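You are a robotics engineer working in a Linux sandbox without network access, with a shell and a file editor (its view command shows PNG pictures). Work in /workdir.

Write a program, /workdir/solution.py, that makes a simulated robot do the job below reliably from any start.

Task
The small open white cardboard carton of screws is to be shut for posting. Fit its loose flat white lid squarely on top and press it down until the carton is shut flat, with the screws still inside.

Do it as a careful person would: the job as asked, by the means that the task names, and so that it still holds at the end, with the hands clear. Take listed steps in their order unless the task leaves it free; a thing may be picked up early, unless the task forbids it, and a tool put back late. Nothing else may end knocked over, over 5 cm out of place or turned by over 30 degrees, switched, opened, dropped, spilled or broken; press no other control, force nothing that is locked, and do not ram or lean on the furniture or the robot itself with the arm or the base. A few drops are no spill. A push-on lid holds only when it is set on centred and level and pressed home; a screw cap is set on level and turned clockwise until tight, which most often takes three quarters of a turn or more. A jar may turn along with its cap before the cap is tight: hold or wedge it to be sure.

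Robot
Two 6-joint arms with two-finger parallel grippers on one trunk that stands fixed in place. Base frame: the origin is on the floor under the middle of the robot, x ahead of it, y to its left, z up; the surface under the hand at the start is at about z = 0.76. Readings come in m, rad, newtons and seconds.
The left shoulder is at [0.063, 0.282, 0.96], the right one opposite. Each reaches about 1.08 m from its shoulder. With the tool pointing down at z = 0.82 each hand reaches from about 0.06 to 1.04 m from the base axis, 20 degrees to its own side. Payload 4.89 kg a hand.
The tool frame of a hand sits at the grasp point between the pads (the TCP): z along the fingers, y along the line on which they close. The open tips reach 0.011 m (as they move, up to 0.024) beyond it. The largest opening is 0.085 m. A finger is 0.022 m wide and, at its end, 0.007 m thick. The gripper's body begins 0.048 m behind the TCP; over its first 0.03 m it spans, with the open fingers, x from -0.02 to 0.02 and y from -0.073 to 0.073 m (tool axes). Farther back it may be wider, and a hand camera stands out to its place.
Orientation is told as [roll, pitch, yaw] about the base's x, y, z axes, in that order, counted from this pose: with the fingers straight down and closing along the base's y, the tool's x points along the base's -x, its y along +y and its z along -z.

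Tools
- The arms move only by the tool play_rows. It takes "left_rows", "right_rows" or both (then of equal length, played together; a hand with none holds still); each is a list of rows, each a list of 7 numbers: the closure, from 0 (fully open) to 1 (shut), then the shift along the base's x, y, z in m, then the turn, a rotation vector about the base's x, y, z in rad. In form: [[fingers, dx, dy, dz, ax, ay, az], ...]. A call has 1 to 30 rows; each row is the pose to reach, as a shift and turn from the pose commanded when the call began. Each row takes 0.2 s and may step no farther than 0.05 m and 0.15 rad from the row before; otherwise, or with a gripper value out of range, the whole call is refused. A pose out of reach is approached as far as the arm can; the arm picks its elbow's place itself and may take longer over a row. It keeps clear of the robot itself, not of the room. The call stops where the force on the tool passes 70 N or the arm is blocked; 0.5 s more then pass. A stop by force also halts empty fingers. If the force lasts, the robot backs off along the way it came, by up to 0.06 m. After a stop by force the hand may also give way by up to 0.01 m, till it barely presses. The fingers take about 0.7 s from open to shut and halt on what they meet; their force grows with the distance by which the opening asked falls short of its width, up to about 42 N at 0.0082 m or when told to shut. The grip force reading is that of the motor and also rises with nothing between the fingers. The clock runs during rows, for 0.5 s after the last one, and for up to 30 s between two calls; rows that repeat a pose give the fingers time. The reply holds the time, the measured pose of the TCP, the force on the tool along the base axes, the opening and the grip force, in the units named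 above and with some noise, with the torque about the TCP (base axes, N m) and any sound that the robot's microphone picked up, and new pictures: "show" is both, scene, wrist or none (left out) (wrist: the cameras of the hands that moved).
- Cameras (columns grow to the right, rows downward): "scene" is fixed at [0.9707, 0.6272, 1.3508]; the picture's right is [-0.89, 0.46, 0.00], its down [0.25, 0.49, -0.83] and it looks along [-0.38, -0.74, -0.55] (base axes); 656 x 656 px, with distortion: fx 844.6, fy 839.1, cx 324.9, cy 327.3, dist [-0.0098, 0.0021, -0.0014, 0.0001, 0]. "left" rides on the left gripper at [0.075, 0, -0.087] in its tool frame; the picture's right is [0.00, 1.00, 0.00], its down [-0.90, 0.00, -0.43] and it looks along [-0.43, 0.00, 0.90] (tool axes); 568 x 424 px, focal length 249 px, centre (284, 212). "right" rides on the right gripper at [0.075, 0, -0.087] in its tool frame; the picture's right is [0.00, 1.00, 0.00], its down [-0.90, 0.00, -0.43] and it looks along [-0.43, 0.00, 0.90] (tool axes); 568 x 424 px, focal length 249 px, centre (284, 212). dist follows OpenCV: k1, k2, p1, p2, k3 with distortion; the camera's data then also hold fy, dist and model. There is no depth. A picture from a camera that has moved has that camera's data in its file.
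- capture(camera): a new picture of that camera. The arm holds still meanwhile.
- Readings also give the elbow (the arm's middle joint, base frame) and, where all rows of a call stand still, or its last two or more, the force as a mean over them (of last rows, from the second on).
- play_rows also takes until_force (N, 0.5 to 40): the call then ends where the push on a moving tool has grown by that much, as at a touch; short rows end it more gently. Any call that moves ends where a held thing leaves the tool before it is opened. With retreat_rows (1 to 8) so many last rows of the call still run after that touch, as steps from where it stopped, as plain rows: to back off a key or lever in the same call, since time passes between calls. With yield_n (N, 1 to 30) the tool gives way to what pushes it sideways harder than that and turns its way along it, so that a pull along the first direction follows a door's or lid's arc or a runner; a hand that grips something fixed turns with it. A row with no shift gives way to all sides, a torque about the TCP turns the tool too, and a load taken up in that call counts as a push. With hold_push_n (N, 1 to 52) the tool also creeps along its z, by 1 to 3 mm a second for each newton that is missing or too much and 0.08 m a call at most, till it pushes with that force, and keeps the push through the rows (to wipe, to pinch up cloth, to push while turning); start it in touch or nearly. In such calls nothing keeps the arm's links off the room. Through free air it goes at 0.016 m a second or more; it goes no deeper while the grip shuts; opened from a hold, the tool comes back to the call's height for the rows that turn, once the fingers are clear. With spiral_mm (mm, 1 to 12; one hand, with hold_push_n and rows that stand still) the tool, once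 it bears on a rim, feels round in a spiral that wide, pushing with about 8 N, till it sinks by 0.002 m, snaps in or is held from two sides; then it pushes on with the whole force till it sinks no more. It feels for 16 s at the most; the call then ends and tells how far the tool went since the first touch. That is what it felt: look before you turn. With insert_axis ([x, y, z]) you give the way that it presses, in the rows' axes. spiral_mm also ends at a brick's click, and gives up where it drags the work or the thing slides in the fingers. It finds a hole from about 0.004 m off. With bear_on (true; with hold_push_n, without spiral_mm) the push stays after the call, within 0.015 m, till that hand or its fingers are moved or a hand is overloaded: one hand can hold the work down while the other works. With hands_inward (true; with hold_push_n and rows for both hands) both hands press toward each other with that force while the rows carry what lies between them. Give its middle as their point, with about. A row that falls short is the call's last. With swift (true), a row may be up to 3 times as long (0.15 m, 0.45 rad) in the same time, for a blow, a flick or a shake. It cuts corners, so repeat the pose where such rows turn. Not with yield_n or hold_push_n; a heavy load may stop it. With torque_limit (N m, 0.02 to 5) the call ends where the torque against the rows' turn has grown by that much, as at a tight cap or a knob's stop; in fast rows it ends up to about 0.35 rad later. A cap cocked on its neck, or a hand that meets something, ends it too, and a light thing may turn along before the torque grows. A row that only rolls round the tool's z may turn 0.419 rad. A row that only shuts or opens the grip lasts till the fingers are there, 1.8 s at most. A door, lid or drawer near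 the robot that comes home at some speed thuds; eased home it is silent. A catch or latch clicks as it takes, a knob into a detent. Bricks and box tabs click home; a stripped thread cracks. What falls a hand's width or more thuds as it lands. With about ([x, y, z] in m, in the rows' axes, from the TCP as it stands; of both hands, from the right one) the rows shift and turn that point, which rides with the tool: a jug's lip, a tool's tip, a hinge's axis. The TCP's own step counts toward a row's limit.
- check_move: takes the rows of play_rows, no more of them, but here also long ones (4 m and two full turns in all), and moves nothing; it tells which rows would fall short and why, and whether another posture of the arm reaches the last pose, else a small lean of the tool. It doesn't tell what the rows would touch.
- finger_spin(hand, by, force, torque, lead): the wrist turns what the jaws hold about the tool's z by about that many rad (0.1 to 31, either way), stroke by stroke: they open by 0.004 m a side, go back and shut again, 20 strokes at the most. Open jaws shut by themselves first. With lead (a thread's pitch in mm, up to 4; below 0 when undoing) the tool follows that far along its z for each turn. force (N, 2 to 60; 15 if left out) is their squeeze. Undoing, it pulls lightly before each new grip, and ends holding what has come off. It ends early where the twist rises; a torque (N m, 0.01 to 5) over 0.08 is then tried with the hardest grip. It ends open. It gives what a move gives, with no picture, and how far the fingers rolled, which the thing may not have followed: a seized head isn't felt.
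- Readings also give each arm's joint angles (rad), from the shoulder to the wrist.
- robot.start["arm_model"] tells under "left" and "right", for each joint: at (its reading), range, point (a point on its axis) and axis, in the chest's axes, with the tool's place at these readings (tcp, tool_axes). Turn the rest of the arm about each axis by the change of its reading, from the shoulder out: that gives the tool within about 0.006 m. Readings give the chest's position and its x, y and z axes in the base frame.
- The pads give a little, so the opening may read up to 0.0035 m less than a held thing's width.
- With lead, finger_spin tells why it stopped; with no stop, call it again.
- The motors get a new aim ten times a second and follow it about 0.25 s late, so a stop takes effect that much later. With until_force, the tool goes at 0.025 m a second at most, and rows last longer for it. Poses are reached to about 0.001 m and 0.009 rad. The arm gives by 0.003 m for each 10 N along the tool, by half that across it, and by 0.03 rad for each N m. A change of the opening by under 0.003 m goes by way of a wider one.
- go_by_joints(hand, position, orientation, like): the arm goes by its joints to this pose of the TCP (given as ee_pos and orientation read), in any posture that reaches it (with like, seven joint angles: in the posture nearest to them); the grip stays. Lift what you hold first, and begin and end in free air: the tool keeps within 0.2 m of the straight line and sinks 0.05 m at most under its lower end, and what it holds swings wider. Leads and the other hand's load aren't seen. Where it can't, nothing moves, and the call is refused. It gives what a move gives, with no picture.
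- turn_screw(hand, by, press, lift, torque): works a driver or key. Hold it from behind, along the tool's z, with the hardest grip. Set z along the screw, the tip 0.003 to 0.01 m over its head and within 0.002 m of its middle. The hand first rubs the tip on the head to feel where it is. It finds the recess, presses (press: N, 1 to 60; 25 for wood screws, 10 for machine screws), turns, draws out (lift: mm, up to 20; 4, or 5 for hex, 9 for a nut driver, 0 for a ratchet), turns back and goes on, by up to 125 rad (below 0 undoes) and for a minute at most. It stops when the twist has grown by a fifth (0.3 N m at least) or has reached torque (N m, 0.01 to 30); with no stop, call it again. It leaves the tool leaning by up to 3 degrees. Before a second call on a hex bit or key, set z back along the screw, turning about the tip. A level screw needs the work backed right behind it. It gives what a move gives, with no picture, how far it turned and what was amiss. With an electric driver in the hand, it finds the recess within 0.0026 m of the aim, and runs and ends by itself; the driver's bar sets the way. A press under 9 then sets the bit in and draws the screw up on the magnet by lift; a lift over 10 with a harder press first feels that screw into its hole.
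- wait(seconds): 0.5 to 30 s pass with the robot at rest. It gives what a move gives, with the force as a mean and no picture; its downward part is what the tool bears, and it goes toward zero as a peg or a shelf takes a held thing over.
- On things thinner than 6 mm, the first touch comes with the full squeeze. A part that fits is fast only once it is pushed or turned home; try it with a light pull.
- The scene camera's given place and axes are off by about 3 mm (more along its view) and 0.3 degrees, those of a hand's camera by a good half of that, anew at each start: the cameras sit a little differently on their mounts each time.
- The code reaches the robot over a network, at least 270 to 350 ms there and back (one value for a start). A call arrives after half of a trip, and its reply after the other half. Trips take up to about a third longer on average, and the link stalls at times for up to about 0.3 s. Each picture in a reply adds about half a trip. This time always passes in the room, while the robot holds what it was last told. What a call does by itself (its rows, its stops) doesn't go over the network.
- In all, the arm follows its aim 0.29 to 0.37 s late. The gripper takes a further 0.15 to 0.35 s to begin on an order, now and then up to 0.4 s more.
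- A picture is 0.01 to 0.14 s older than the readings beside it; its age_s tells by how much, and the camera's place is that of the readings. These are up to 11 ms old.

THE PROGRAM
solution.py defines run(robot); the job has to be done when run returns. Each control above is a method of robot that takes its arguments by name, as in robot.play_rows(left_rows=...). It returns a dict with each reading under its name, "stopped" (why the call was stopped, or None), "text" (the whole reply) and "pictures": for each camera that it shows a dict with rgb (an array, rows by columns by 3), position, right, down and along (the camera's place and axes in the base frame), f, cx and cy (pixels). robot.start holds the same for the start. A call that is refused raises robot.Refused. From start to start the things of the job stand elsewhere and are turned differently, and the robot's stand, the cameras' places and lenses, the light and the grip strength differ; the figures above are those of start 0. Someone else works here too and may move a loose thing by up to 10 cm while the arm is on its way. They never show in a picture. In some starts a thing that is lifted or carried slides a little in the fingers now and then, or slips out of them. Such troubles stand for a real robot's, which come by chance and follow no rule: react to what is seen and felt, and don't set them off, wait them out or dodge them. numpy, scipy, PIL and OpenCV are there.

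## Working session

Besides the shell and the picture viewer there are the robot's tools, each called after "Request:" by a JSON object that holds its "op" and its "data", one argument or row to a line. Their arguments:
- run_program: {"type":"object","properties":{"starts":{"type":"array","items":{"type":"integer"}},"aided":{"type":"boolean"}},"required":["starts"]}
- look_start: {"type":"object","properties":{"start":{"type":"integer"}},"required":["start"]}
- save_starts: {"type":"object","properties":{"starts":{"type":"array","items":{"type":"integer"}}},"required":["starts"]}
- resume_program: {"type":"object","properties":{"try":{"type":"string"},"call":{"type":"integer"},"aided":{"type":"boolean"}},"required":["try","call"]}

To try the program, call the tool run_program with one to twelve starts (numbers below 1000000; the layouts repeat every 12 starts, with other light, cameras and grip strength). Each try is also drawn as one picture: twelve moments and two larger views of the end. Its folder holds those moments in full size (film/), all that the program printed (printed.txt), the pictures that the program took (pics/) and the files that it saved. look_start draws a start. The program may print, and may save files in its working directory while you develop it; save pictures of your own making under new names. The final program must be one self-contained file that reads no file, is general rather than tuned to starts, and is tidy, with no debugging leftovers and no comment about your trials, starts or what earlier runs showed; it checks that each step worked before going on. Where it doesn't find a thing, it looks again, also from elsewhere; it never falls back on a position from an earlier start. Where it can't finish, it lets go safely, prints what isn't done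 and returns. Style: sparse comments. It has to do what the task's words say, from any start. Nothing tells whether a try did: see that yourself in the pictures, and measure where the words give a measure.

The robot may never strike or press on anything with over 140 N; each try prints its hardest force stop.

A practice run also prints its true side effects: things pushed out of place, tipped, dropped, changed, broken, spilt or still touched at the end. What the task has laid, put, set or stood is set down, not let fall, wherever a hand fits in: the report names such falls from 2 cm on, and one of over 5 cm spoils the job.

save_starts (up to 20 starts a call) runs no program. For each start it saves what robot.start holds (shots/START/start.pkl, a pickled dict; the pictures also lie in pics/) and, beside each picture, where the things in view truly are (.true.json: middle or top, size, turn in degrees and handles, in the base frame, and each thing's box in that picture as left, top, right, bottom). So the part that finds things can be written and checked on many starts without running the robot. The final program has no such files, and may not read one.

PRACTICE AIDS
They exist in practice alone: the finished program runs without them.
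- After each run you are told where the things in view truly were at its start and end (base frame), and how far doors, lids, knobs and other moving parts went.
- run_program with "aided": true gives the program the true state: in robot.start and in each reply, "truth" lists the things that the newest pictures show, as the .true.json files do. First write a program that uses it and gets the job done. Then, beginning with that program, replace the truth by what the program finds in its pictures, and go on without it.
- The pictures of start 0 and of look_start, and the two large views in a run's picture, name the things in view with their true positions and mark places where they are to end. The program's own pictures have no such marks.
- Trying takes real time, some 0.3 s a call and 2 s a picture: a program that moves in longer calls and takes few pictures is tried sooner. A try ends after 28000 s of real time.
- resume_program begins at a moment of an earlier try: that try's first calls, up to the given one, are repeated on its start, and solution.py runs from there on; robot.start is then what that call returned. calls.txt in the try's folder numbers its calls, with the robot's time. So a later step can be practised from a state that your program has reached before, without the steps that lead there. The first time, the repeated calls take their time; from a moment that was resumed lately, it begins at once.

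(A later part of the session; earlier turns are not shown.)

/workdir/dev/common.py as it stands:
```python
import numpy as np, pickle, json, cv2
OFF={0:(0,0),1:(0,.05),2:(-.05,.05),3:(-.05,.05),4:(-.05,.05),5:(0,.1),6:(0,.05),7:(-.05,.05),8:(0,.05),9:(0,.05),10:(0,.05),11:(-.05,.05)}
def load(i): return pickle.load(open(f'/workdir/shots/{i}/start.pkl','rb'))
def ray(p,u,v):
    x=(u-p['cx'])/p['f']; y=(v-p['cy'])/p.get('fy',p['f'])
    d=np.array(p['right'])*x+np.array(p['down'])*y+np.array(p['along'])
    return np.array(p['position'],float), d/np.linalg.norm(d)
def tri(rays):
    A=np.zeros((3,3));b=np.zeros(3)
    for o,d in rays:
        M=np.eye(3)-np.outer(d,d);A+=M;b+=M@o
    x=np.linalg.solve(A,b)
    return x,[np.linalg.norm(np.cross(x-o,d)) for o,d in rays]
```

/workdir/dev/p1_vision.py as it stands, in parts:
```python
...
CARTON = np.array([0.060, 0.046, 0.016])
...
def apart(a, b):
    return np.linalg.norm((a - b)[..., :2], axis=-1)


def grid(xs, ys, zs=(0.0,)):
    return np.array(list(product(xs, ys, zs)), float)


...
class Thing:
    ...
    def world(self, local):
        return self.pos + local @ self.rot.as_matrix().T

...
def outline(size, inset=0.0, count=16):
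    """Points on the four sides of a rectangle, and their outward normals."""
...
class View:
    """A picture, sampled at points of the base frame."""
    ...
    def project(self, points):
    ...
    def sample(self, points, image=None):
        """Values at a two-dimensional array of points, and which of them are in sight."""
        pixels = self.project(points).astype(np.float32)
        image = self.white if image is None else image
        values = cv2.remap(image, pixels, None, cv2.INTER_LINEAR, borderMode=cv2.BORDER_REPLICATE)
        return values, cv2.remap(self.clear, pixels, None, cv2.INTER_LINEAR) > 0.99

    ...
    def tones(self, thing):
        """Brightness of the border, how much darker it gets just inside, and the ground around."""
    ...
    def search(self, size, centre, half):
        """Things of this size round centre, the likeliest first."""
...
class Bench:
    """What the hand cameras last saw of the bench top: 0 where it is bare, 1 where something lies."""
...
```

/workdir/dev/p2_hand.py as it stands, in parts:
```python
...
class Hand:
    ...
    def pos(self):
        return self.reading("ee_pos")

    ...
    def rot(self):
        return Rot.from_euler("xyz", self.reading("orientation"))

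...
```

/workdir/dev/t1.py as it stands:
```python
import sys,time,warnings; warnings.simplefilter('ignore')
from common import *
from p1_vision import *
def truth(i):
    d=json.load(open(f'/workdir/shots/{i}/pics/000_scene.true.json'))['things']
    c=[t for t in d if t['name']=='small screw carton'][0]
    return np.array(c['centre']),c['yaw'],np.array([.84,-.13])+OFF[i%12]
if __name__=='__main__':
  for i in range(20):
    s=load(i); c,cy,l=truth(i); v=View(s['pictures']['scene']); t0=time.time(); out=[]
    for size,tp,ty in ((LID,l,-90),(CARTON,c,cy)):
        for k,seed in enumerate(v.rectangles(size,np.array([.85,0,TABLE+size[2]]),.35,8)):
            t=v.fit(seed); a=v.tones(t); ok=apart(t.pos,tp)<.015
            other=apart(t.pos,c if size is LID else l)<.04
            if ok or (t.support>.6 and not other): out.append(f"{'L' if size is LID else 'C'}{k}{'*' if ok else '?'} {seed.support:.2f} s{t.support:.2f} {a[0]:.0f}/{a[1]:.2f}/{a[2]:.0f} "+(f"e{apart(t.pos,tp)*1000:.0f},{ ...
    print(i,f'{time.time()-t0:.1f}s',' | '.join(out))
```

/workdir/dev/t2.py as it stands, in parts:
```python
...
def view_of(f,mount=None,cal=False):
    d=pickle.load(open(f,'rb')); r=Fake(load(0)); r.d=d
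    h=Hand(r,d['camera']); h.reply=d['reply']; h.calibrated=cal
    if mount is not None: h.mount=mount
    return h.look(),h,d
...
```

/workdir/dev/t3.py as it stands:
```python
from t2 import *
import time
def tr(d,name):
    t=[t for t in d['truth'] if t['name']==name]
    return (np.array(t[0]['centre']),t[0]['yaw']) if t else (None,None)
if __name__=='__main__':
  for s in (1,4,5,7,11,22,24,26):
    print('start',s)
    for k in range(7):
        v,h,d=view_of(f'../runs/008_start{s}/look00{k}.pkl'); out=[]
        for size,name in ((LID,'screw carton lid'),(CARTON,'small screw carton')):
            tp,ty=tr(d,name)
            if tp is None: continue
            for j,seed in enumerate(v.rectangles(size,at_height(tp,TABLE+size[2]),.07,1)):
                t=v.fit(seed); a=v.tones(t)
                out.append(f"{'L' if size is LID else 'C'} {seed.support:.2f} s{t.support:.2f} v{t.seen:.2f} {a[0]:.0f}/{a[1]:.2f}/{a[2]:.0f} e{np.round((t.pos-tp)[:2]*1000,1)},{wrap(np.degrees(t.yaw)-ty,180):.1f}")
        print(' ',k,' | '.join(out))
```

```bash
cd /workdir/dev; cat > t8.py <<'E'
from t3 import *
import t1
def feat(v,t):
    pts,n=outline(CARTON); e=t.rot.inv().apply(v.eye-t.pos)
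    facing=((e-pts)*n).sum(1)>.25*e[2]
    w,s=v.sample(t.world(pts-[0,0,.008])[None]); w=w[0][facing&s[0]]
    ins,s=v.sample(t.world(grid(np.linspace(-.024,.024,13),np.linspace(-.017,.017,9)))[None]); ins=ins[s]
    g=v.tones(t)
    return f"s{t.support:.2f} v{t.seen:.2f} b{g[0]:.0f} g{g[2]:.0f} wall{np.median(w)/g[2] if len(w) else 9:.1f} in{np.percentile(ins,25)/g[2]:.1f},{np.percentile(ins,50)/g[2]:.1f}"
good=[];bad=[]
for s in (1,4,5,7,11,22,24,26):
    for k in range(7):
        v,h,d=view_of(f'../runs/008_start{s}/look00{k}.pkl')
        tp,ty=tr(d,'small screw carton')
        for t in v.search(CARTON,h.pos+[.05,0,0],.3):
            ok=tp is not None and apart(t.pos,tp)<.02
            if (ok and k in(5,6,0)) or (not ok and t.support>.8): (good if ok else bad).append(f'{s}.{k} '+feat(v,t)+('' if ok else str(t.pos[:2].round(2))))
for i in range(20):
    c,cy,l=t1.truth(i); v=View(load(i)['pictures']['scene'])
    for t in v.search(CARTON,Bench.CENTRE,.38): (good if apart(t.pos,c)<.02 else bad).append(f'S{i} '+feat(v,t))
print('\n'.join(good)); print('BAD'); print('\n'.join(bad))
E
python3 t8.py
```

```text
1.0 s0.97 v1.00 b143 g20 wall2.8 in2.5,6.2
1.5 s0.97 v1.00 b119 g19 wall2.2 in2.0,3.6
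1.6 s0.95 v1.00 b141 g20 wall1.7 in1.9,3.4
4.0 s1.00 v1.00 b189 g33 wall3.2 in3.7,4.5
4.6 s1.00 v1.00 b185 g37 wall9.0 in2.5,3.6
5.0 s1.00 v0.69 b215 g43 wall2.0 in3.0,4.4
5.5 s1.00 v1.00 b207 g37 wall2.0 in2.1,3.6
5.5 s0.77 v1.00 b171 g37 wall1.2 in2.1,4.1
5.6 s1.00 v1.00 b206 g44 wall1.1 in1.7,2.1
7.0 s0.98 v0.75 b197 g35 wall2.2 in2.6,5.0
7.5 s0.97 v1.00 b182 g26 wall2.3 in2.4,5.6
7.5 s0.72 v1.00 b155 g25 wall1.0 in2.5,5.6
7.6 s0.98 v1.00 b226 g34 wall2.2 in2.2,4.9
7.6 s0.72 v1.00 b193 g35 wall1.0 in2.2,5.0
11.0 s1.00 v1.00 b204 g27 wall3.7 in3.2,6.1
11.0 s0.77 v1.00 b146 g35 wall1.4 in2.9,5.6
11.5 s0.98 v1.00 b197 g24 wall2.6 in2.4,3.7
11.5 s0.70 v1.00 b123 g32 wall1.4 in2.5,3.7
11.6 s1.00 v1.00 b220 g31 wall2.5 in1.9,3.2
11.6 s0.72 v1.00 b155 g38 wall1.4 in2.5,3.4
22.0 s1.00 v1.00 b168 g35 wall2.7 in2.3,2.6
22.5 s0.98 v1.00 b137 g27 wall2.2 in2.0,2.2
22.6 s0.97 v1.00 b144 g29 wall2.5 in1.6,1.9
24.0 s1.00 v1.00 b209 g36 wall2.4 in3.8,5.0
24.5 s0.97 v1.00 b207 g36 wall1.3 in2.7,4.5
24.6 s1.00 v1.00 b217 g43 wall1.1 in2.3,4.0
26.0 s1.00 v1.00 b209 g39 wall2.3 in3.1,4.0
26.6 s1.00 v1.00 b202 g50 wall9.0 in2.5,3.1
S0 s1.00 v1.00 b195 g36 wall1.0 in3.0,4.4
S2 s1.00 v1.00 b217 g57 wall1.9 in2.8,3.3
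S3 s1.00 v1.00 b170 g34 wall2.2 in3.8,4.6
S4 s1.00 v1.00 b119 g31 wall0.9 in2.0,3.4
S5 s1.00 v1.00 b190 g53 wall1.0 in1.3,3.0
S5 s0.70 v1.00 b119 g43 wall0.9 in1.8,4.2
S6 s0.98 v1.00 b185 g42 wall1.2 in3.6,4.0
S7 s1.00 v1.00 b164 g30 wall0.8 in1.9,4.4
S8 s1.00 v1.00 b222 g35 wall1.5 in3.5,5.7
S9 s1.00 v1.00 b150 g24 wall2.7 in2.9,4.7
S11 s1.00 v1.00 b163 g23 wall1.6 in2.5,6.2
S12 s1.00 v1.00 b153 g26 wall3.1 in3.7,5.1
S13 s0.75 v1.00 b174 g30 wall9.0 in3.4,5.0
S14 s1.00 v1.00 b192 g42 wall2.4 in3.2,4.1
S15 s1.00 v1.00 b197 g46 wall1.4 in3.3,4.0
S16 s1.00 v1.00 b176 g31 wall2.0 in2.4,4.6
S17 s1.00 v1.00 b156 g29 wall3.2 in4.7,5.3
S18 s1.00 v1.00 b182 g32 wall2.3 in3.6,4.9
S19 s1.00 v1.00 b214 g54 wall0.8 in2.7,3.5
BAD
1.1 s1.00 v0.64 b124 g24 wall1.2 in2.3,2.3[1.01 0.12]
1.6 s0.82 v0.77 b115 g25 wall1.0 in2.0,2.0[1.01 0.12]
4.0 s0.97 v0.53 b108 g35 wall1.0 in1.9,2.6[1.1 0.1]
4.1 s1.00 v0.59 b166 g34 wall1.2 in2.1,2.1[0.96 0.12]
4.5 s0.98 v1.00 b95 g31 wall0.9 in2.0,2.6[1.09 0.11]
5.1 s0.98 v0.67 b188 g46 wall1.1 in1.9,1.9[1.   0.17]
5.5 s0.97 v0.61 b143 g37 wall1.0 in1.8,1.8[1.   0.17]
7.1 s1.00 v0.62 b161 g37 wall1.2 in2.0,2.0[0.95 0.12]
7.5 s0.97 v1.00 b86 g31 wall0.9 in1.9,2.6[1.09 0.1 ]
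11.1 s1.00 v0.61 b164 g36 wall1.2 in2.1,2.1[0.95 0.12]
11.5 s0.98 v1.00 b102 g39 wall0.9 in1.8,2.5[1.09 0.1 ]
11.6 s0.88 v0.78 b177 g47 wall1.0 in1.7,1.7[0.96 0.12]
22.1 s1.00 v0.59 b172 g39 wall1.1 in2.0,2.0[1.   0.12]
22.1 s0.91 v0.50 b138 g40 wall0.4 in0.8,1.3[ 0.71 -0.2 ]
22.5 s0.97 v1.00 b100 g35 wall0.9 in1.9,2.4[1.14 0.11]
24.1 s1.00 v0.62 b174 g39 wall1.3 in2.1,2.1[1.   0.07]
24.5 s0.94 v1.00 b105 g37 wall0.8 in1.9,2.6[1.13 0.06]
26.1 s1.00 v0.73 b165 g40 wall1.1 in1.8,1.9[0.95 0.12]
S5 s0.75 v1.00 b155 g53 wall0.6 in1.3,1.3
S10 s0.80 v1.00 b133 g49 wall0.5 in1.3,1.3
S11 s0.73 v1.00 b136 g51 wall0.6 in1.2,1.3
S13 s0.78 v1.00 b132 g62 wall9.0 in1.0,1.0
S13 s0.78 v1.00 b150 g60 wall9.0 in1.0,1.1
S19 s0.98 v0.72 b169 g67 wall0.4 in1.1,1.1
```

```bash
cd /workdir/dev; cat > /tmp/x.py <<'E'
from t3 import *
ims=[]
for s,k,p in ((4,5,(1.09,.106)),(11,5,(1.09,.106)),(11,6,(1.09,.106)),(22,6,(1.14,.106)),(22,5,(1.046,-.029)),(22,6,(1.046,-.029)),(1,6,(1.038,.028)),(11,6,(.989,.028))):
    v,h,d=view_of(f'../runs/008_start{s}/look00{k}.pkl'); u=v.project(np.r_[p,.776]).astype(int)
    ims.append(cv2.resize(v.rgb[u[1]-40:u[1]+40,u[0]-40:u[0]+40],None,fx=5,fy=5,interpolation=cv2.INTER_CUBIC))
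    for t in v.search(CARTON,np.r_[p,0],.05)[:1]:
        ins,_=v.sample(t.world(grid(np.linspace(-.024,.024,13),np.linspace(-.017,.017,9)))[None],v.rgb)
        b,_=v.sample(t.world(outline(CARTON,.001)[0])[None],v.rgb)
        print(s,k,ins[0].mean(0),b[0].mean(0),t.support)
cv2.imwrite('/tmp/a.png',np.vstack([np.hstack(ims[i:i+4]) for i in (0,4)])[...,::-1].clip(0,255).astype(np.uint8))
E
PYTHONPATH=. python3 /tmp/x.py
```

```text
Traceback (most recent call last):
  File "/tmp/x.py", line 1, in <module>
    from t3 import *
  File "/workdir/dev/t3.py", line 1, in <module>
    from t2 import *
  File "/workdir/dev/t2.py", line 3, in <module>
    exec(src)
    ~~~~^^^^^
  File "<string>", line 5, in <module>
ModuleNotFoundError: No module named 'cv2'
```

View /tmp/a.png

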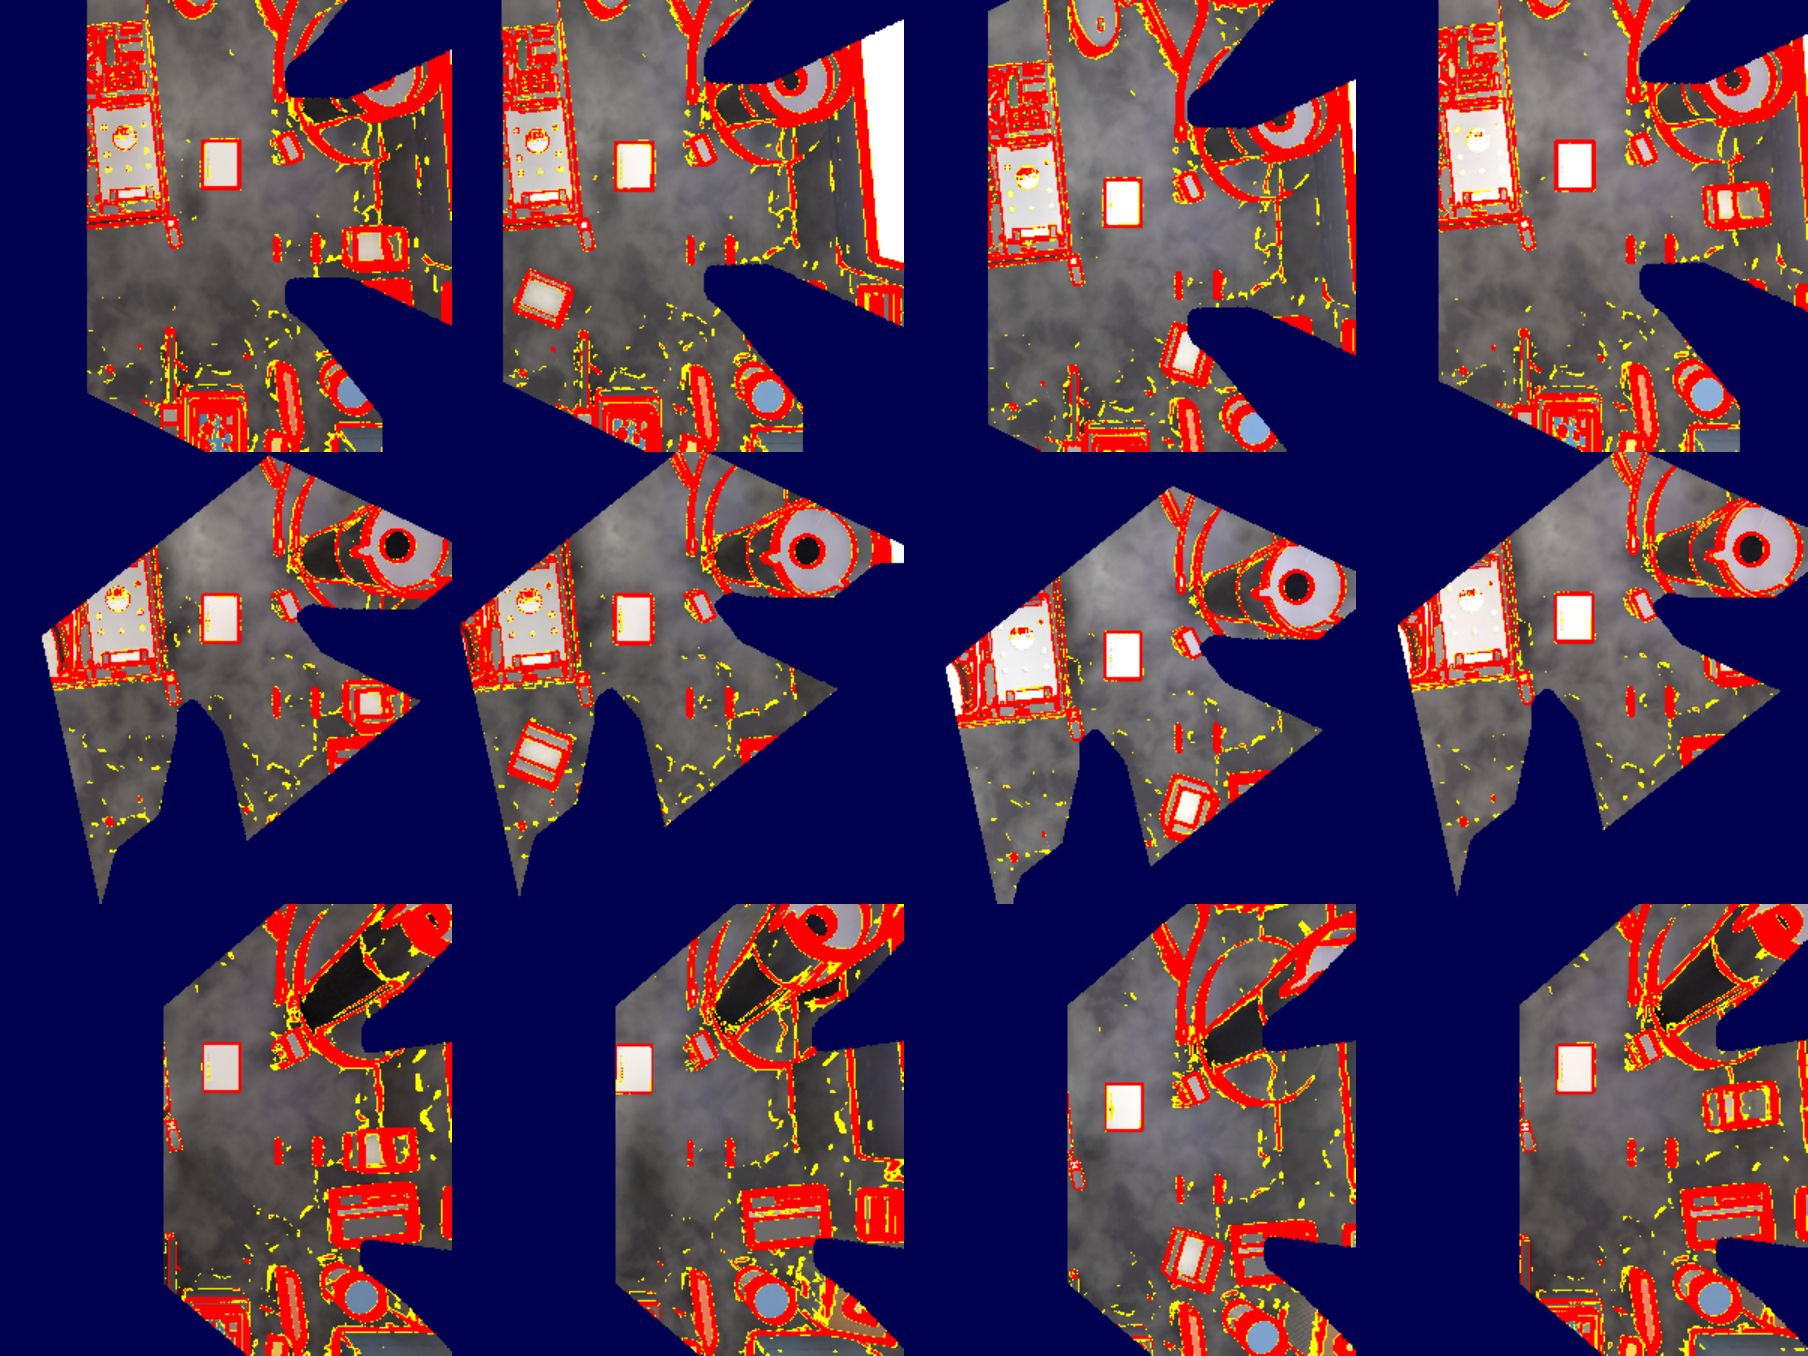

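Request:
{"op": "run_program", "data": {
  "starts": [0,1,2,5,7,11],
  "aided": true
}}

```text
start 0: the program ran to its end; ended at 159 s after 86 calls; force stops 0; side effects: none; picture: runs/009_start0/film.png
truly, at the start (base frame, m): small screw carton middle [0.877, 0.076, 0.768], turned -89.0 degrees; memory module middle [0.604, -0.241, 0.786], turned -96.0 degrees; laptop middle [0.633, -0.234, 0.78], turned -96.0 degrees; memory module middle [0.594, -0.24, 0.782], turned -96.0 degrees; laptop lid middle [0.634, -0.234, 0.764], turned to -0.0 degrees (shut 0.0, open 130.0); drive caddy middle [0.717, -0.144, 0.785], turned -96.0 degrees; laptop fan wheel middle [0.599, -0.105, 0.785], turned to 0.0 degrees (shut 0.0, open 360.0); mouse main button middle [0.792, -0.349, 0.779], slid to -0.0 (shut 0.0, open 0.001); battery lock slider middle [0.559, -0.081, 0.791], slid to 0.0 (shut 0.0, open 0.003); mouse wheel middle [0.804, -0.353, 0.776], turned to 0.0 degrees (shut 0.0, open 360.0); mouse menu button middle [0.817, -0.354, 0.779], slid to -0.0 (shut 0.0, open 0.001); computer mouse middle [0.799, -0.378, 0.774], turned -102.0 degrees; dust brush middle [0.774, 0.158, 0.765], turned 90.0 degrees; blue power board middle [0.83, 0.22, 0.779], turned -90.0 degrees; board holder middle [0.83, 0.22, 0.77], turned -90.0 degrees; screw carton lid middle [0.84, -0.13, 0.761], turned -90.0 degrees
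truly, at the end (base frame, m): small screw carton middle [0.84, -0.01, 0.768], turned -90.0 degrees; memory module middle [0.604, -0.241, 0.786], turned -96.0 degrees; memory module middle [0.594, -0.24, 0.782], turned -96.0 degrees; laptop middle [0.633, -0.234, 0.78], turned -96.0 degrees; solder reel middle [0.7, 0.563, 0.793], turned -90.0 degrees; laptop lid middle [0.634, -0.234, 0.764], turned to -0.0 degrees (shut 0.0, open 130.0); laptop battery middle [0.575, -0.65, 0.768], turned -82.0 degrees; first network plug middle [0.717, -0.57, 0.765], turned -90.0 degrees; mouse main button middle [0.792, -0.349, 0.779], slid to -0.0 (shut 0.0, open 0.001); second network plug middle [0.717, -0.61, 0.765], turned -90.0 degrees; pad plus key middle [0.62, 0.7, 0.778], slid to -0.0 (shut 0.0, open 0.003); computer mouse middle [0.799, -0.378, 0.774], turned -102.0 degrees; blue memory bundle middle [0.806, -0.489, 0.785], turned -114.0 degrees; mouse wheel middle [0.804, -0.353, 0.776], turned to 0.0 degrees (shut 0.0, open 360.0); pad minus key middle [0.649, 0.7, 0.778], slid to -0.0 (shut 0.0, open 0.003); mouse menu button middle [0.817, -0.354, 0.779], slid to -0.0 (shut 0.0, open 0.001)
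truly, parts that move: laptop lid turns from 0 (shut) to 130 (open) degrees: -0 at the start, -0 to -0 on the way, -0 at the end; laptop fan wheel turns from 0 (shut) to 360 (open) degrees: 0 at the start, 0 to 0 on the way, 0 at the end; mouse main button slides from 0 (shut) to 1 (open) mm: -0 at the start, -0 to -0 on the way, -0 at the end; battery lock slider slides from 0 (shut) to 3 (open) mm: 0 at the start, 0 to 0 on the way, 0 at the end; mouse wheel turns from 0 (shut) to 360 (open) degrees: 0 at the start, 0 to 0 on the way, 0 at the end; mouse menu button slides from 0 (shut) to 1 (open) mm: -0 at the start, -0 to -0 on the way, -0 at the end; caddy screw turns from 0 (shut) to 720 (open) degrees: 0 at the start, 0 to 0 on the way, 0 at the end; caddy screw turns from 0 (shut) to 720 (open) degrees: 0 at the start, 0 to 0 on the way, 0 at the end

start 1: the program ran to its end; ended at 181 s after 86 calls; force stops 0; side effects: screw carton was pushed out of place; picture: runs/009_start1/film.png
truly, at the start (base frame, m): small screw carton middle [1.038, 0.028, 0.768], turned -3.0 degrees; memory module middle [0.604, -0.191, 0.786], turned -96.0 degrees; memory module middle [0.594, -0.19, 0.782], turned -96.0 degrees; laptop middle [0.633, -0.184, 0.78], turned -96.0 degrees; laptop lid middle [0.634, -0.184, 0.764], turned to -0.0 degrees (shut 0.0, open 130.0); battery lock slider middle [0.559, -0.031, 0.791], slid to 0.0 (shut 0.0, open 0.003); drive caddy middle [0.717, -0.094, 0.785], turned -96.0 degrees; laptop fan wheel middle [0.599, -0.055, 0.785], turned to 0.0 degrees (shut 0.0, open 360.0); mouse main button middle [0.792, -0.299, 0.779], slid to -0.0 (shut 0.0, open 0.001); mouse wheel middle [0.804, -0.303, 0.776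], turned to 0.0 degrees (shut 0.0, open 360.0); mouse menu button middle [0.817, -0.304, 0.779], slid to -0.0 (shut 0.0, open 0.001); computer mouse middle [0.799, -0.328, 0.774], turned -102.0 degrees; dust brush middle [0.774, 0.208, 0.765], turned 90.0 degrees; blue memory bundle middle [0.806, -0.439, 0.785], turned -114.0 degrees; green memory bundle middle [0.82, -0.415, 0.77], turned -126.0 degrees; card reader middle [0.776, 0.01, 0.764], turned 77.0 degrees
truly, at the end (base frame, m): small screw carton middle [0.811, 0.04, 0.772], turned 0.0 degrees; laptop battery middle [0.575, -0.6, 0.768], turned -82.0 degrees; memory module middle [0.604, -0.191, 0.786], turned -96.0 degrees; memory module middle [0.594, -0.19, 0.782], turned -96.0 degrees; first network plug middle [0.717, -0.52, 0.765], turned -90.0 degrees; laptop middle [0.633, -0.184, 0.78], turned -96.0 degrees; solder reel middle [0.7, 0.613, 0.793], turned -90.0 degrees; second network plug middle [0.717, -0.56, 0.765], turned -90.0 degrees; laptop lid middle [0.634, -0.184, 0.764], turned to -0.0 degrees (shut 0.0, open 130.0); blue memory bundle middle [0.806, -0.439, 0.785], turned -114.0 degrees; mouse main button middle [0.792, -0.299, 0.779], slid to -0.0 (shut 0.0, open 0.001); computer mouse middle [0.799, -0.328, 0.774], turned -102.0 degrees; green memory bundle middle [0.82, -0.415, 0.77], turned -126.0 degrees; mouse wheel middle [0.804, -0.303, 0.776], turned to 0.0 degrees (shut 0.0, open 360.0); blue patch lead middle [0.776, -0.577, 0.763]; clear memory tray middle [0.822, -0.417, 0.768], turned -126.0 degrees
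truly, parts that move: laptop lid turns from 0 (shut) to 130 (open) degrees: -0 at the start, -0 to -0 on the way, -0 at the end; battery lock slider slides from 0 (shut) to 3 (open) mm: 0 at the start, 0 to 0 on the way, 0 at the end; laptop fan wheel turns from 0 (shut) to 360 (open) degrees: 0 at the start, 0 to 0 on the way, 0 at the end; mouse main button slides from 0 (shut) to 1 (open) mm: -0 at the start, -0 to -0 on the way, -0 at the end; mouse wheel turns from 0 (shut) to 360 (open) degrees: 0 at the start, 0 to 0 on the way, 0 at the end; mouse menu button slides from 0 (shut) to 1 (open) mm: -0 at the start, -0 to -0 on the way, -0 at the end; monitor panel turns from 0 (shut) to 15 (open) degrees: -0 at the start, -0 to -0 on the way, -0 at the end; caddy screw turns from 0 (shut) to 720 (open) degrees: 0 at the start, 0 to 0 on the way, 0 at the end
The carton is not shut: the open carton was not found

start 2: the program ran to its end; ended at 97 s after 56 calls; force stops 0; side effects: none; picture: runs/009_start2/film.png
truly, at the start (base frame, m): small screw carton middle [0.7, 0.095, 0.768], turned -10.0 degrees; memory module middle [0.554, -0.191, 0.786], turned -96.0 degrees; memory module middle [0.544, -0.19, 0.782], turned -96.0 degrees; laptop middle [0.583, -0.184, 0.78], turned -96.0 degrees; dust brush middle [0.724, 0.208, 0.765], turned 90.0 degrees; laptop lid middle [0.584, -0.184, 0.764], turned to -0.0 degrees (shut 0.0, open 130.0); drive caddy middle [0.667, -0.094, 0.785], turned -96.0 degrees; blue power board middle [0.78, 0.27, 0.779], turned -90.0 degrees; laptop fan wheel middle [0.549, -0.055, 0.785], turned to 0.0 degrees (shut 0.0, open 360.0); board holder middle [0.78, 0.27, 0.77], turned -90.0 degrees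; battery lock slider middle [0.509, -0.031, 0.791], slid to 0.0 (shut 0.0, open 0.003); mouse main button middle [0.742, -0.299, 0.779], slid to -0.0 (shut 0.0, open 0.001); iron cord middle [0.82, 0.395, 0.771]; mouse wheel middle [0.754, -0.303, 0.776], turned to 0.0 degrees (shut 0.0, open 360.0); mouse menu button middle [0.767, -0.304, 0.779], slid to -0.0 (shut 0.0, open 0.001); cross screwdriver middle [0.883, 0.26, 0.768], turned 82.0 degrees
truly, at the end (base frame, m): small screw carton middle [0.7, 0.096, 0.768], turned -9.0 degrees; laptop battery middle [0.525, -0.6, 0.768], turned -82.0 degrees; first network plug middle [0.667, -0.52, 0.765], turned -90.0 degrees; memory module middle [0.554, -0.191, 0.786], turned -96.0 degrees; solder reel middle [0.65, 0.613, 0.793], turned -90.0 degrees; memory module middle [0.544, -0.19, 0.782], turned -96.0 degrees; laptop middle [0.583, -0.184, 0.78], turned -96.0 degrees; second network plug middle [0.667, -0.56, 0.765], turned -90.0 degrees; blue memory bundle middle [0.756, -0.439, 0.785], turned -114.0 degrees; laptop lid middle [0.584, -0.184, 0.764], turned to -0.0 degrees (shut 0.0, open 130.0); mouse main button middle [0.742, -0.299, 0.779], slid to -0.0 (shut 0.0, open 0.001); computer mouse middle [0.749, -0.328, 0.774], turned -102.0 degrees; green memory bundle middle [0.77, -0.415, 0.77], turned -126.0 degrees; mouse wheel middle [0.754, -0.303, 0.776], turned to 0.0 degrees (shut 0.0, open 360.0); clear memory tray middle [0.772, -0.417, 0.768], turned -126.0 degrees; mouse menu button middle [0.767, -0.304, 0.779], slid to -0.0 (shut 0.0, open 0.001)
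truly, parts that move: laptop lid turns from 0 (shut) to 130 (open) degrees: -0 at the start, -0 to -0 on the way, -0 at the end; laptop fan wheel turns from 0 (shut) to 360 (open) degrees: 0 at the start, 0 to 0 on the way, 0 at the end; battery lock slider slides from 0 (shut) to 3 (open) mm: 0 at the start, 0 to 0 on the way, 0 at the end; mouse main button slides from 0 (shut) to 1 (open) mm: -0 at the start, -0 to -0 on the way, -0 at the end; mouse wheel turns from 0 (shut) to 360 (open) degrees: 0 at the start, 0 to 0 on the way, 0 at the end; mouse menu button slides from 0 (shut) to 1 (open) mm: -0 at the start, -0 to -0 on the way, -0 at the end; monitor panel turns from 0 (shut) to 15 (open) degrees: -0 at the start, -0 to -0 on the way, -0 at the end; caddy screw turns from 0 (shut) to 720 (open) degrees: 0 at the start, 0 to 0 on the way, 0 at the end

start 5: the program ran to its end; ended at 214 s after 103 calls; force stops 0; side effects: screw carton was pushed out of place; picture: runs/009_start5/film.png
truly, at the start (base frame, m): small screw carton middle [0.924, 0.168, 0.768], turned 107.0 degrees; laptop middle [0.633, -0.134, 0.78], turned -96.0 degrees; memory module middle [0.604, -0.141, 0.786], turned -96.0 degrees; memory module middle [0.594, -0.14, 0.782], turned -96.0 degrees; laptop lid middle [0.634, -0.134, 0.764], turned to -0.0 degrees (shut 0.0, open 130.0); mouse main button middle [0.792, -0.249, 0.779], slid to -0.0 (shut 0.0, open 0.001); drive caddy middle [0.717, -0.044, 0.785], turned -96.0 degrees; mouse wheel middle [0.804, -0.253, 0.776], turned to 0.0 degrees (shut 0.0, open 360.0); mouse menu button middle [0.817, -0.254, 0.779], slid to -0.0 (shut 0.0, open 0.001); computer mouse middle [0.799, -0.278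, 0.774], turned -102.0 degrees; laptop fan wheel middle [0.599, -0.005, 0.785], turned to 0.0 degrees (shut 0.0, open 360.0); blue memory bundle middle [0.806, -0.389, 0.785], turned -114.0 degrees; battery lock slider middle [0.559, 0.019, 0.791], slid to 0.0 (shut 0.0, open 0.003); green memory bundle middle [0.82, -0.365, 0.77], turned -126.0 degrees; stylus middle [0.892, -0.252, 0.764], turned -116.0 degrees; clear memory tray middle [0.822, -0.367, 0.768], turned -126.0 degrees
truly, at the end (base frame, m): small screw carton middle [0.743, 0.119, 0.768], turned 90.0 degrees; laptop battery middle [0.575, -0.55, 0.768], turned -82.0 degrees; first network plug middle [0.717, -0.47, 0.765], turned -90.0 degrees; second network plug middle [0.717, -0.51, 0.765], turned -90.0 degrees; memory module middle [0.604, -0.141, 0.786], turned -96.0 degrees; memory module middle [0.594, -0.14, 0.782], turned -96.0 degrees; laptop middle [0.633, -0.134, 0.78], turned -96.0 degrees; blue memory bundle middle [0.806, -0.389, 0.785], turned -114.0 degrees; blue patch lead middle [0.776, -0.527, 0.763]; dust brush middle [0.774, 0.258, 0.765], turned 90.0 degrees; laptop lid middle [0.634, -0.134, 0.764], turned to -0.0 degrees (shut 0.0, open 130.0); green memory bundle middle [0.82, -0.365, 0.77], turned -126.0 degrees; computer mouse middle [0.799, -0.278, 0.774], turned -102.0 degrees; mouse main button middle [0.792, -0.249, 0.779], slid to -0.0 (shut 0.0, open 0.001); clear memory tray middle [0.822, -0.367, 0.768], turned -126.0 degrees; blue power board middle [0.83, 0.32, 0.779], turned -90.0 degrees
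truly, parts that move: laptop lid turns from 0 (shut) to 130 (open) degrees: -0 at the start, -0 to -0 on the way, -0 at the end; mouse main button slides from 0 (shut) to 1 (open) mm: -0 at the start, -0 to -0 on the way, -0 at the end; mouse wheel turns from 0 (shut) to 360 (open) degrees: 0 at the start, 0 to 0 on the way, 0 at the end; mouse menu button slides from 0 (shut) to 1 (open) mm: -0 at the start, -0 to -0 on the way, -0 at the end; laptop fan wheel turns from 0 (shut) to 360 (open) degrees: 0 at the start, 0 to 0 on the way, 0 at the end; battery lock slider slides from 0 (shut) to 3 (open) mm: 0 at the start, 0 to 0 on the way, 0 at the end; monitor panel turns from 0 (shut) to 15 (open) degrees: -0 at the start, -0 to -0 on the way, -0 at the end; caddy screw turns from 0 (shut) to 720 (open) degrees: 0 at the start, 0 to 0 on the way, 0 at the end

start 7: the program ran to its end; ended at 142 s after 74 calls; force stops 0; side effects: none; picture: runs/009_start7/film.png
truly, at the start (base frame, m): small screw carton middle [0.956, 0.036, 0.768], turned -88.0 degrees; dust brush middle [0.724, 0.208, 0.765], turned 90.0 degrees; blue power board middle [0.78, 0.27, 0.779], turned -90.0 degrees; board holder middle [0.78, 0.27, 0.77], turned -90.0 degrees; memory module middle [0.554, -0.191, 0.786], turned -96.0 degrees; memory module middle [0.544, -0.19, 0.782], turned -96.0 degrees; laptop middle [0.583, -0.184, 0.78], turned -96.0 degrees; laptop lid middle [0.584, -0.184, 0.764], turned to -0.0 degrees (shut 0.0, open 130.0); cross screwdriver middle [0.883, 0.26, 0.768], turned 82.0 degrees; iron cord middle [0.82, 0.395, 0.771]; paste spreader middle [0.86, 0.33, 0.764], turned -82.0 degrees; card reader middle [0.726, 0.01,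 0.764], turned 77.0 degrees; mouse main button middle [0.742, -0.299, 0.779], slid to -0.0 (shut 0.0, open 0.001); soldering station switch middle [0.943, 0.284, 0.801], turned to -12.0 degrees (shut -12.0, open 12.0); iron heat dial middle [0.933, 0.324, 0.8], turned to -120.0 degrees (shut -120.0, open 120.0); drive caddy middle [0.667, -0.094, 0.785], turned -96.0 degrees
truly, at the end (base frame, m): small screw carton middle [0.811, 0.03, 0.768], turned -89.0 degrees; laptop battery middle [0.525, -0.6, 0.768], turned -82.0 degrees; first network plug middle [0.667, -0.52, 0.765], turned -90.0 degrees; solder reel middle [0.65, 0.613, 0.793], turned -90.0 degrees; memory module middle [0.554, -0.191, 0.786], turned -96.0 degrees; memory module middle [0.544, -0.19, 0.782], turned -96.0 degrees; laptop middle [0.583, -0.184, 0.78], turned -96.0 degrees; second network plug middle [0.667, -0.56, 0.765], turned -90.0 degrees; blue memory bundle middle [0.756, -0.439, 0.785], turned -114.0 degrees; laptop lid middle [0.584, -0.184, 0.764], turned to -0.0 degrees (shut 0.0, open 130.0); mouse main button middle [0.742, -0.299, 0.779], slid to -0.0 (shut 0.0, open 0.001); computer mouse middle [0.749, -0.328, 0.774], turned -102.0 degrees; green memory bundle middle [0.77, -0.415, 0.77], turned -126.0 degrees; mouse wheel middle [0.754, -0.303, 0.776], turned to 0.0 degrees (shut 0.0, open 360.0); clear memory tray middle [0.772, -0.417, 0.768], turned -126.0 degrees; mouse menu button middle [0.767, -0.304, 0.779], slid to -0.0 (shut 0.0, open 0.001)
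truly, parts that move: laptop lid turns from 0 (shut) to 130 (open) degrees: -0 at the start, -0 to -0 on the way, -0 at the end; mouse main button slides from 0 (shut) to 1 (open) mm: -0 at the start, -0 to -0 on the way, -0 at the end; soldering station switch turns from -12 (shut) to 12 (open) degrees: -12 at the start, -12 to -12 on the way, -12 at the end; iron heat dial turns from -120 (shut) to 120 (open) degrees: -120 at the start, -120 to -120 on the way, -120 at the end; mouse wheel turns from 0 (shut) to 360 (open) degrees: 0 at the start, 0 to 0 on the way, 0 at the end; laptop fan wheel turns from 0 (shut) to 360 (open) degrees: 0 at the start, 0 to 0 on the way, 0 at the end; mouse menu button slides from 0 (shut) to 1 (open) mm: -0 at the start, -0 to -0 on the way, -0 at the end; battery lock slider slides from 0 (shut) to 3 (open) mm: 0 at the start, 0 to 0 on the way, 0 at the end

start 11: the program ran to its end; ended at 162 s after 80 calls; force stops 0; side effects: screw carton was pushed out of place; picture: runs/009_start11/film.png
truly, at the start (base frame, m): small screw carton middle [0.989, 0.028, 0.768], turned 117.0 degrees; memory module middle [0.554, -0.191, 0.786], turned -96.0 degrees; memory module middle [0.544, -0.19, 0.782], turned -96.0 degrees; laptop middle [0.583, -0.184, 0.78], turned -96.0 degrees; laptop lid middle [0.584, -0.184, 0.764], turned to -0.0 degrees (shut 0.0, open 130.0); mouse main button middle [0.742, -0.299, 0.779], slid to -0.0 (shut 0.0, open 0.001); dust brush middle [0.724, 0.209, 0.765], turned 90.0 degrees; laptop fan wheel middle [0.549, -0.054, 0.785], turned to 0.0 degrees (shut 0.0, open 360.0); drive caddy middle [0.667, -0.094, 0.785], turned -96.0 degrees; computer mouse middle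 [0.749, -0.328, 0.774], turned -102.0 degrees; mouse menu button middle [0.767, -0.304, 0.779], slid to -0.0 (shut 0.0, open 0.001); battery lock slider middle [0.509, -0.031, 0.791], slid to 0.0 (shut 0.0, open 0.003); blue power board middle [0.78, 0.27, 0.779], turned -90.0 degrees; board holder middle [0.78, 0.27, 0.77], turned -90.0 degrees; blue memory bundle middle [0.756, -0.438, 0.785], turned -114.0 degrees; first network plug middle [0.667, -0.52, 0.765], turned -90.0 degrees
truly, at the end (base frame, m): small screw carton middle [0.812, 0.03, 0.768], turned 90.0 degrees; laptop battery middle [0.525, -0.6, 0.768], turned -82.0 degrees; first network plug middle [0.667, -0.52, 0.765], turned -90.0 degrees; solder reel middle [0.65, 0.614, 0.793], turned -90.0 degrees; memory module middle [0.554, -0.191, 0.786], turned -96.0 degrees; memory module middle [0.544, -0.19, 0.782], turned -96.0 degrees; laptop middle [0.583, -0.184, 0.78], turned -96.0 degrees; second network plug middle [0.667, -0.56, 0.765], turned -90.0 degrees; blue memory bundle middle [0.756, -0.438, 0.785], turned -114.0 degrees; laptop lid middle [0.584, -0.184, 0.764], turned to -0.0 degrees (shut 0.0, open 130.0); mouse main button middle [0.742, -0.299, 0.779], slid to -0.0 (shut 0.0, open 0.001); computer mouse middle [0.749, -0.328, 0.774], turned -102.0 degrees; green memory bundle middle [0.77, -0.415, 0.77], turned -126.0 degrees; clear memory tray middle [0.772, -0.417, 0.768], turned -126.0 degrees; mouse menu button middle [0.767, -0.304, 0.779], slid to -0.0 (shut 0.0, open 0.001); blue patch lead middle [0.727, -0.577, 0.763]
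truly, parts that move: laptop lid turns from 0 (shut) to 130 (open) degrees: -0 at the start, -0 to -0 on the way, -0 at the end; mouse main button slides from 0 (shut) to 1 (open) mm: -0 at the start, -0 to -0 on the way, -0 at the end; laptop fan wheel turns from 0 (shut) to 360 (open) degrees: 0 at the start, 0 to 0 on the way, 0 at the end; mouse menu button slides from 0 (shut) to 1 (open) mm: -0 at the start, -0 to -0 on the way, -0 at the end; battery lock slider slides from 0 (shut) to 3 (open) mm: 0 at the start, 0 to 0 on the way, 0 at the end; monitor panel turns from 0 (shut) to 15 (open) degrees: -0 at the start, -0 to -0 on the way, -0 at the end; caddy screw turns from 0 (shut) to 720 (open) degrees: 0 at the start, 0 to 0 on the way, 0 at the end; caddy screw turns from 0 (shut) to 720 (open) degrees: 0 at the start, 0 to 0 on the way, 0 at the end
```

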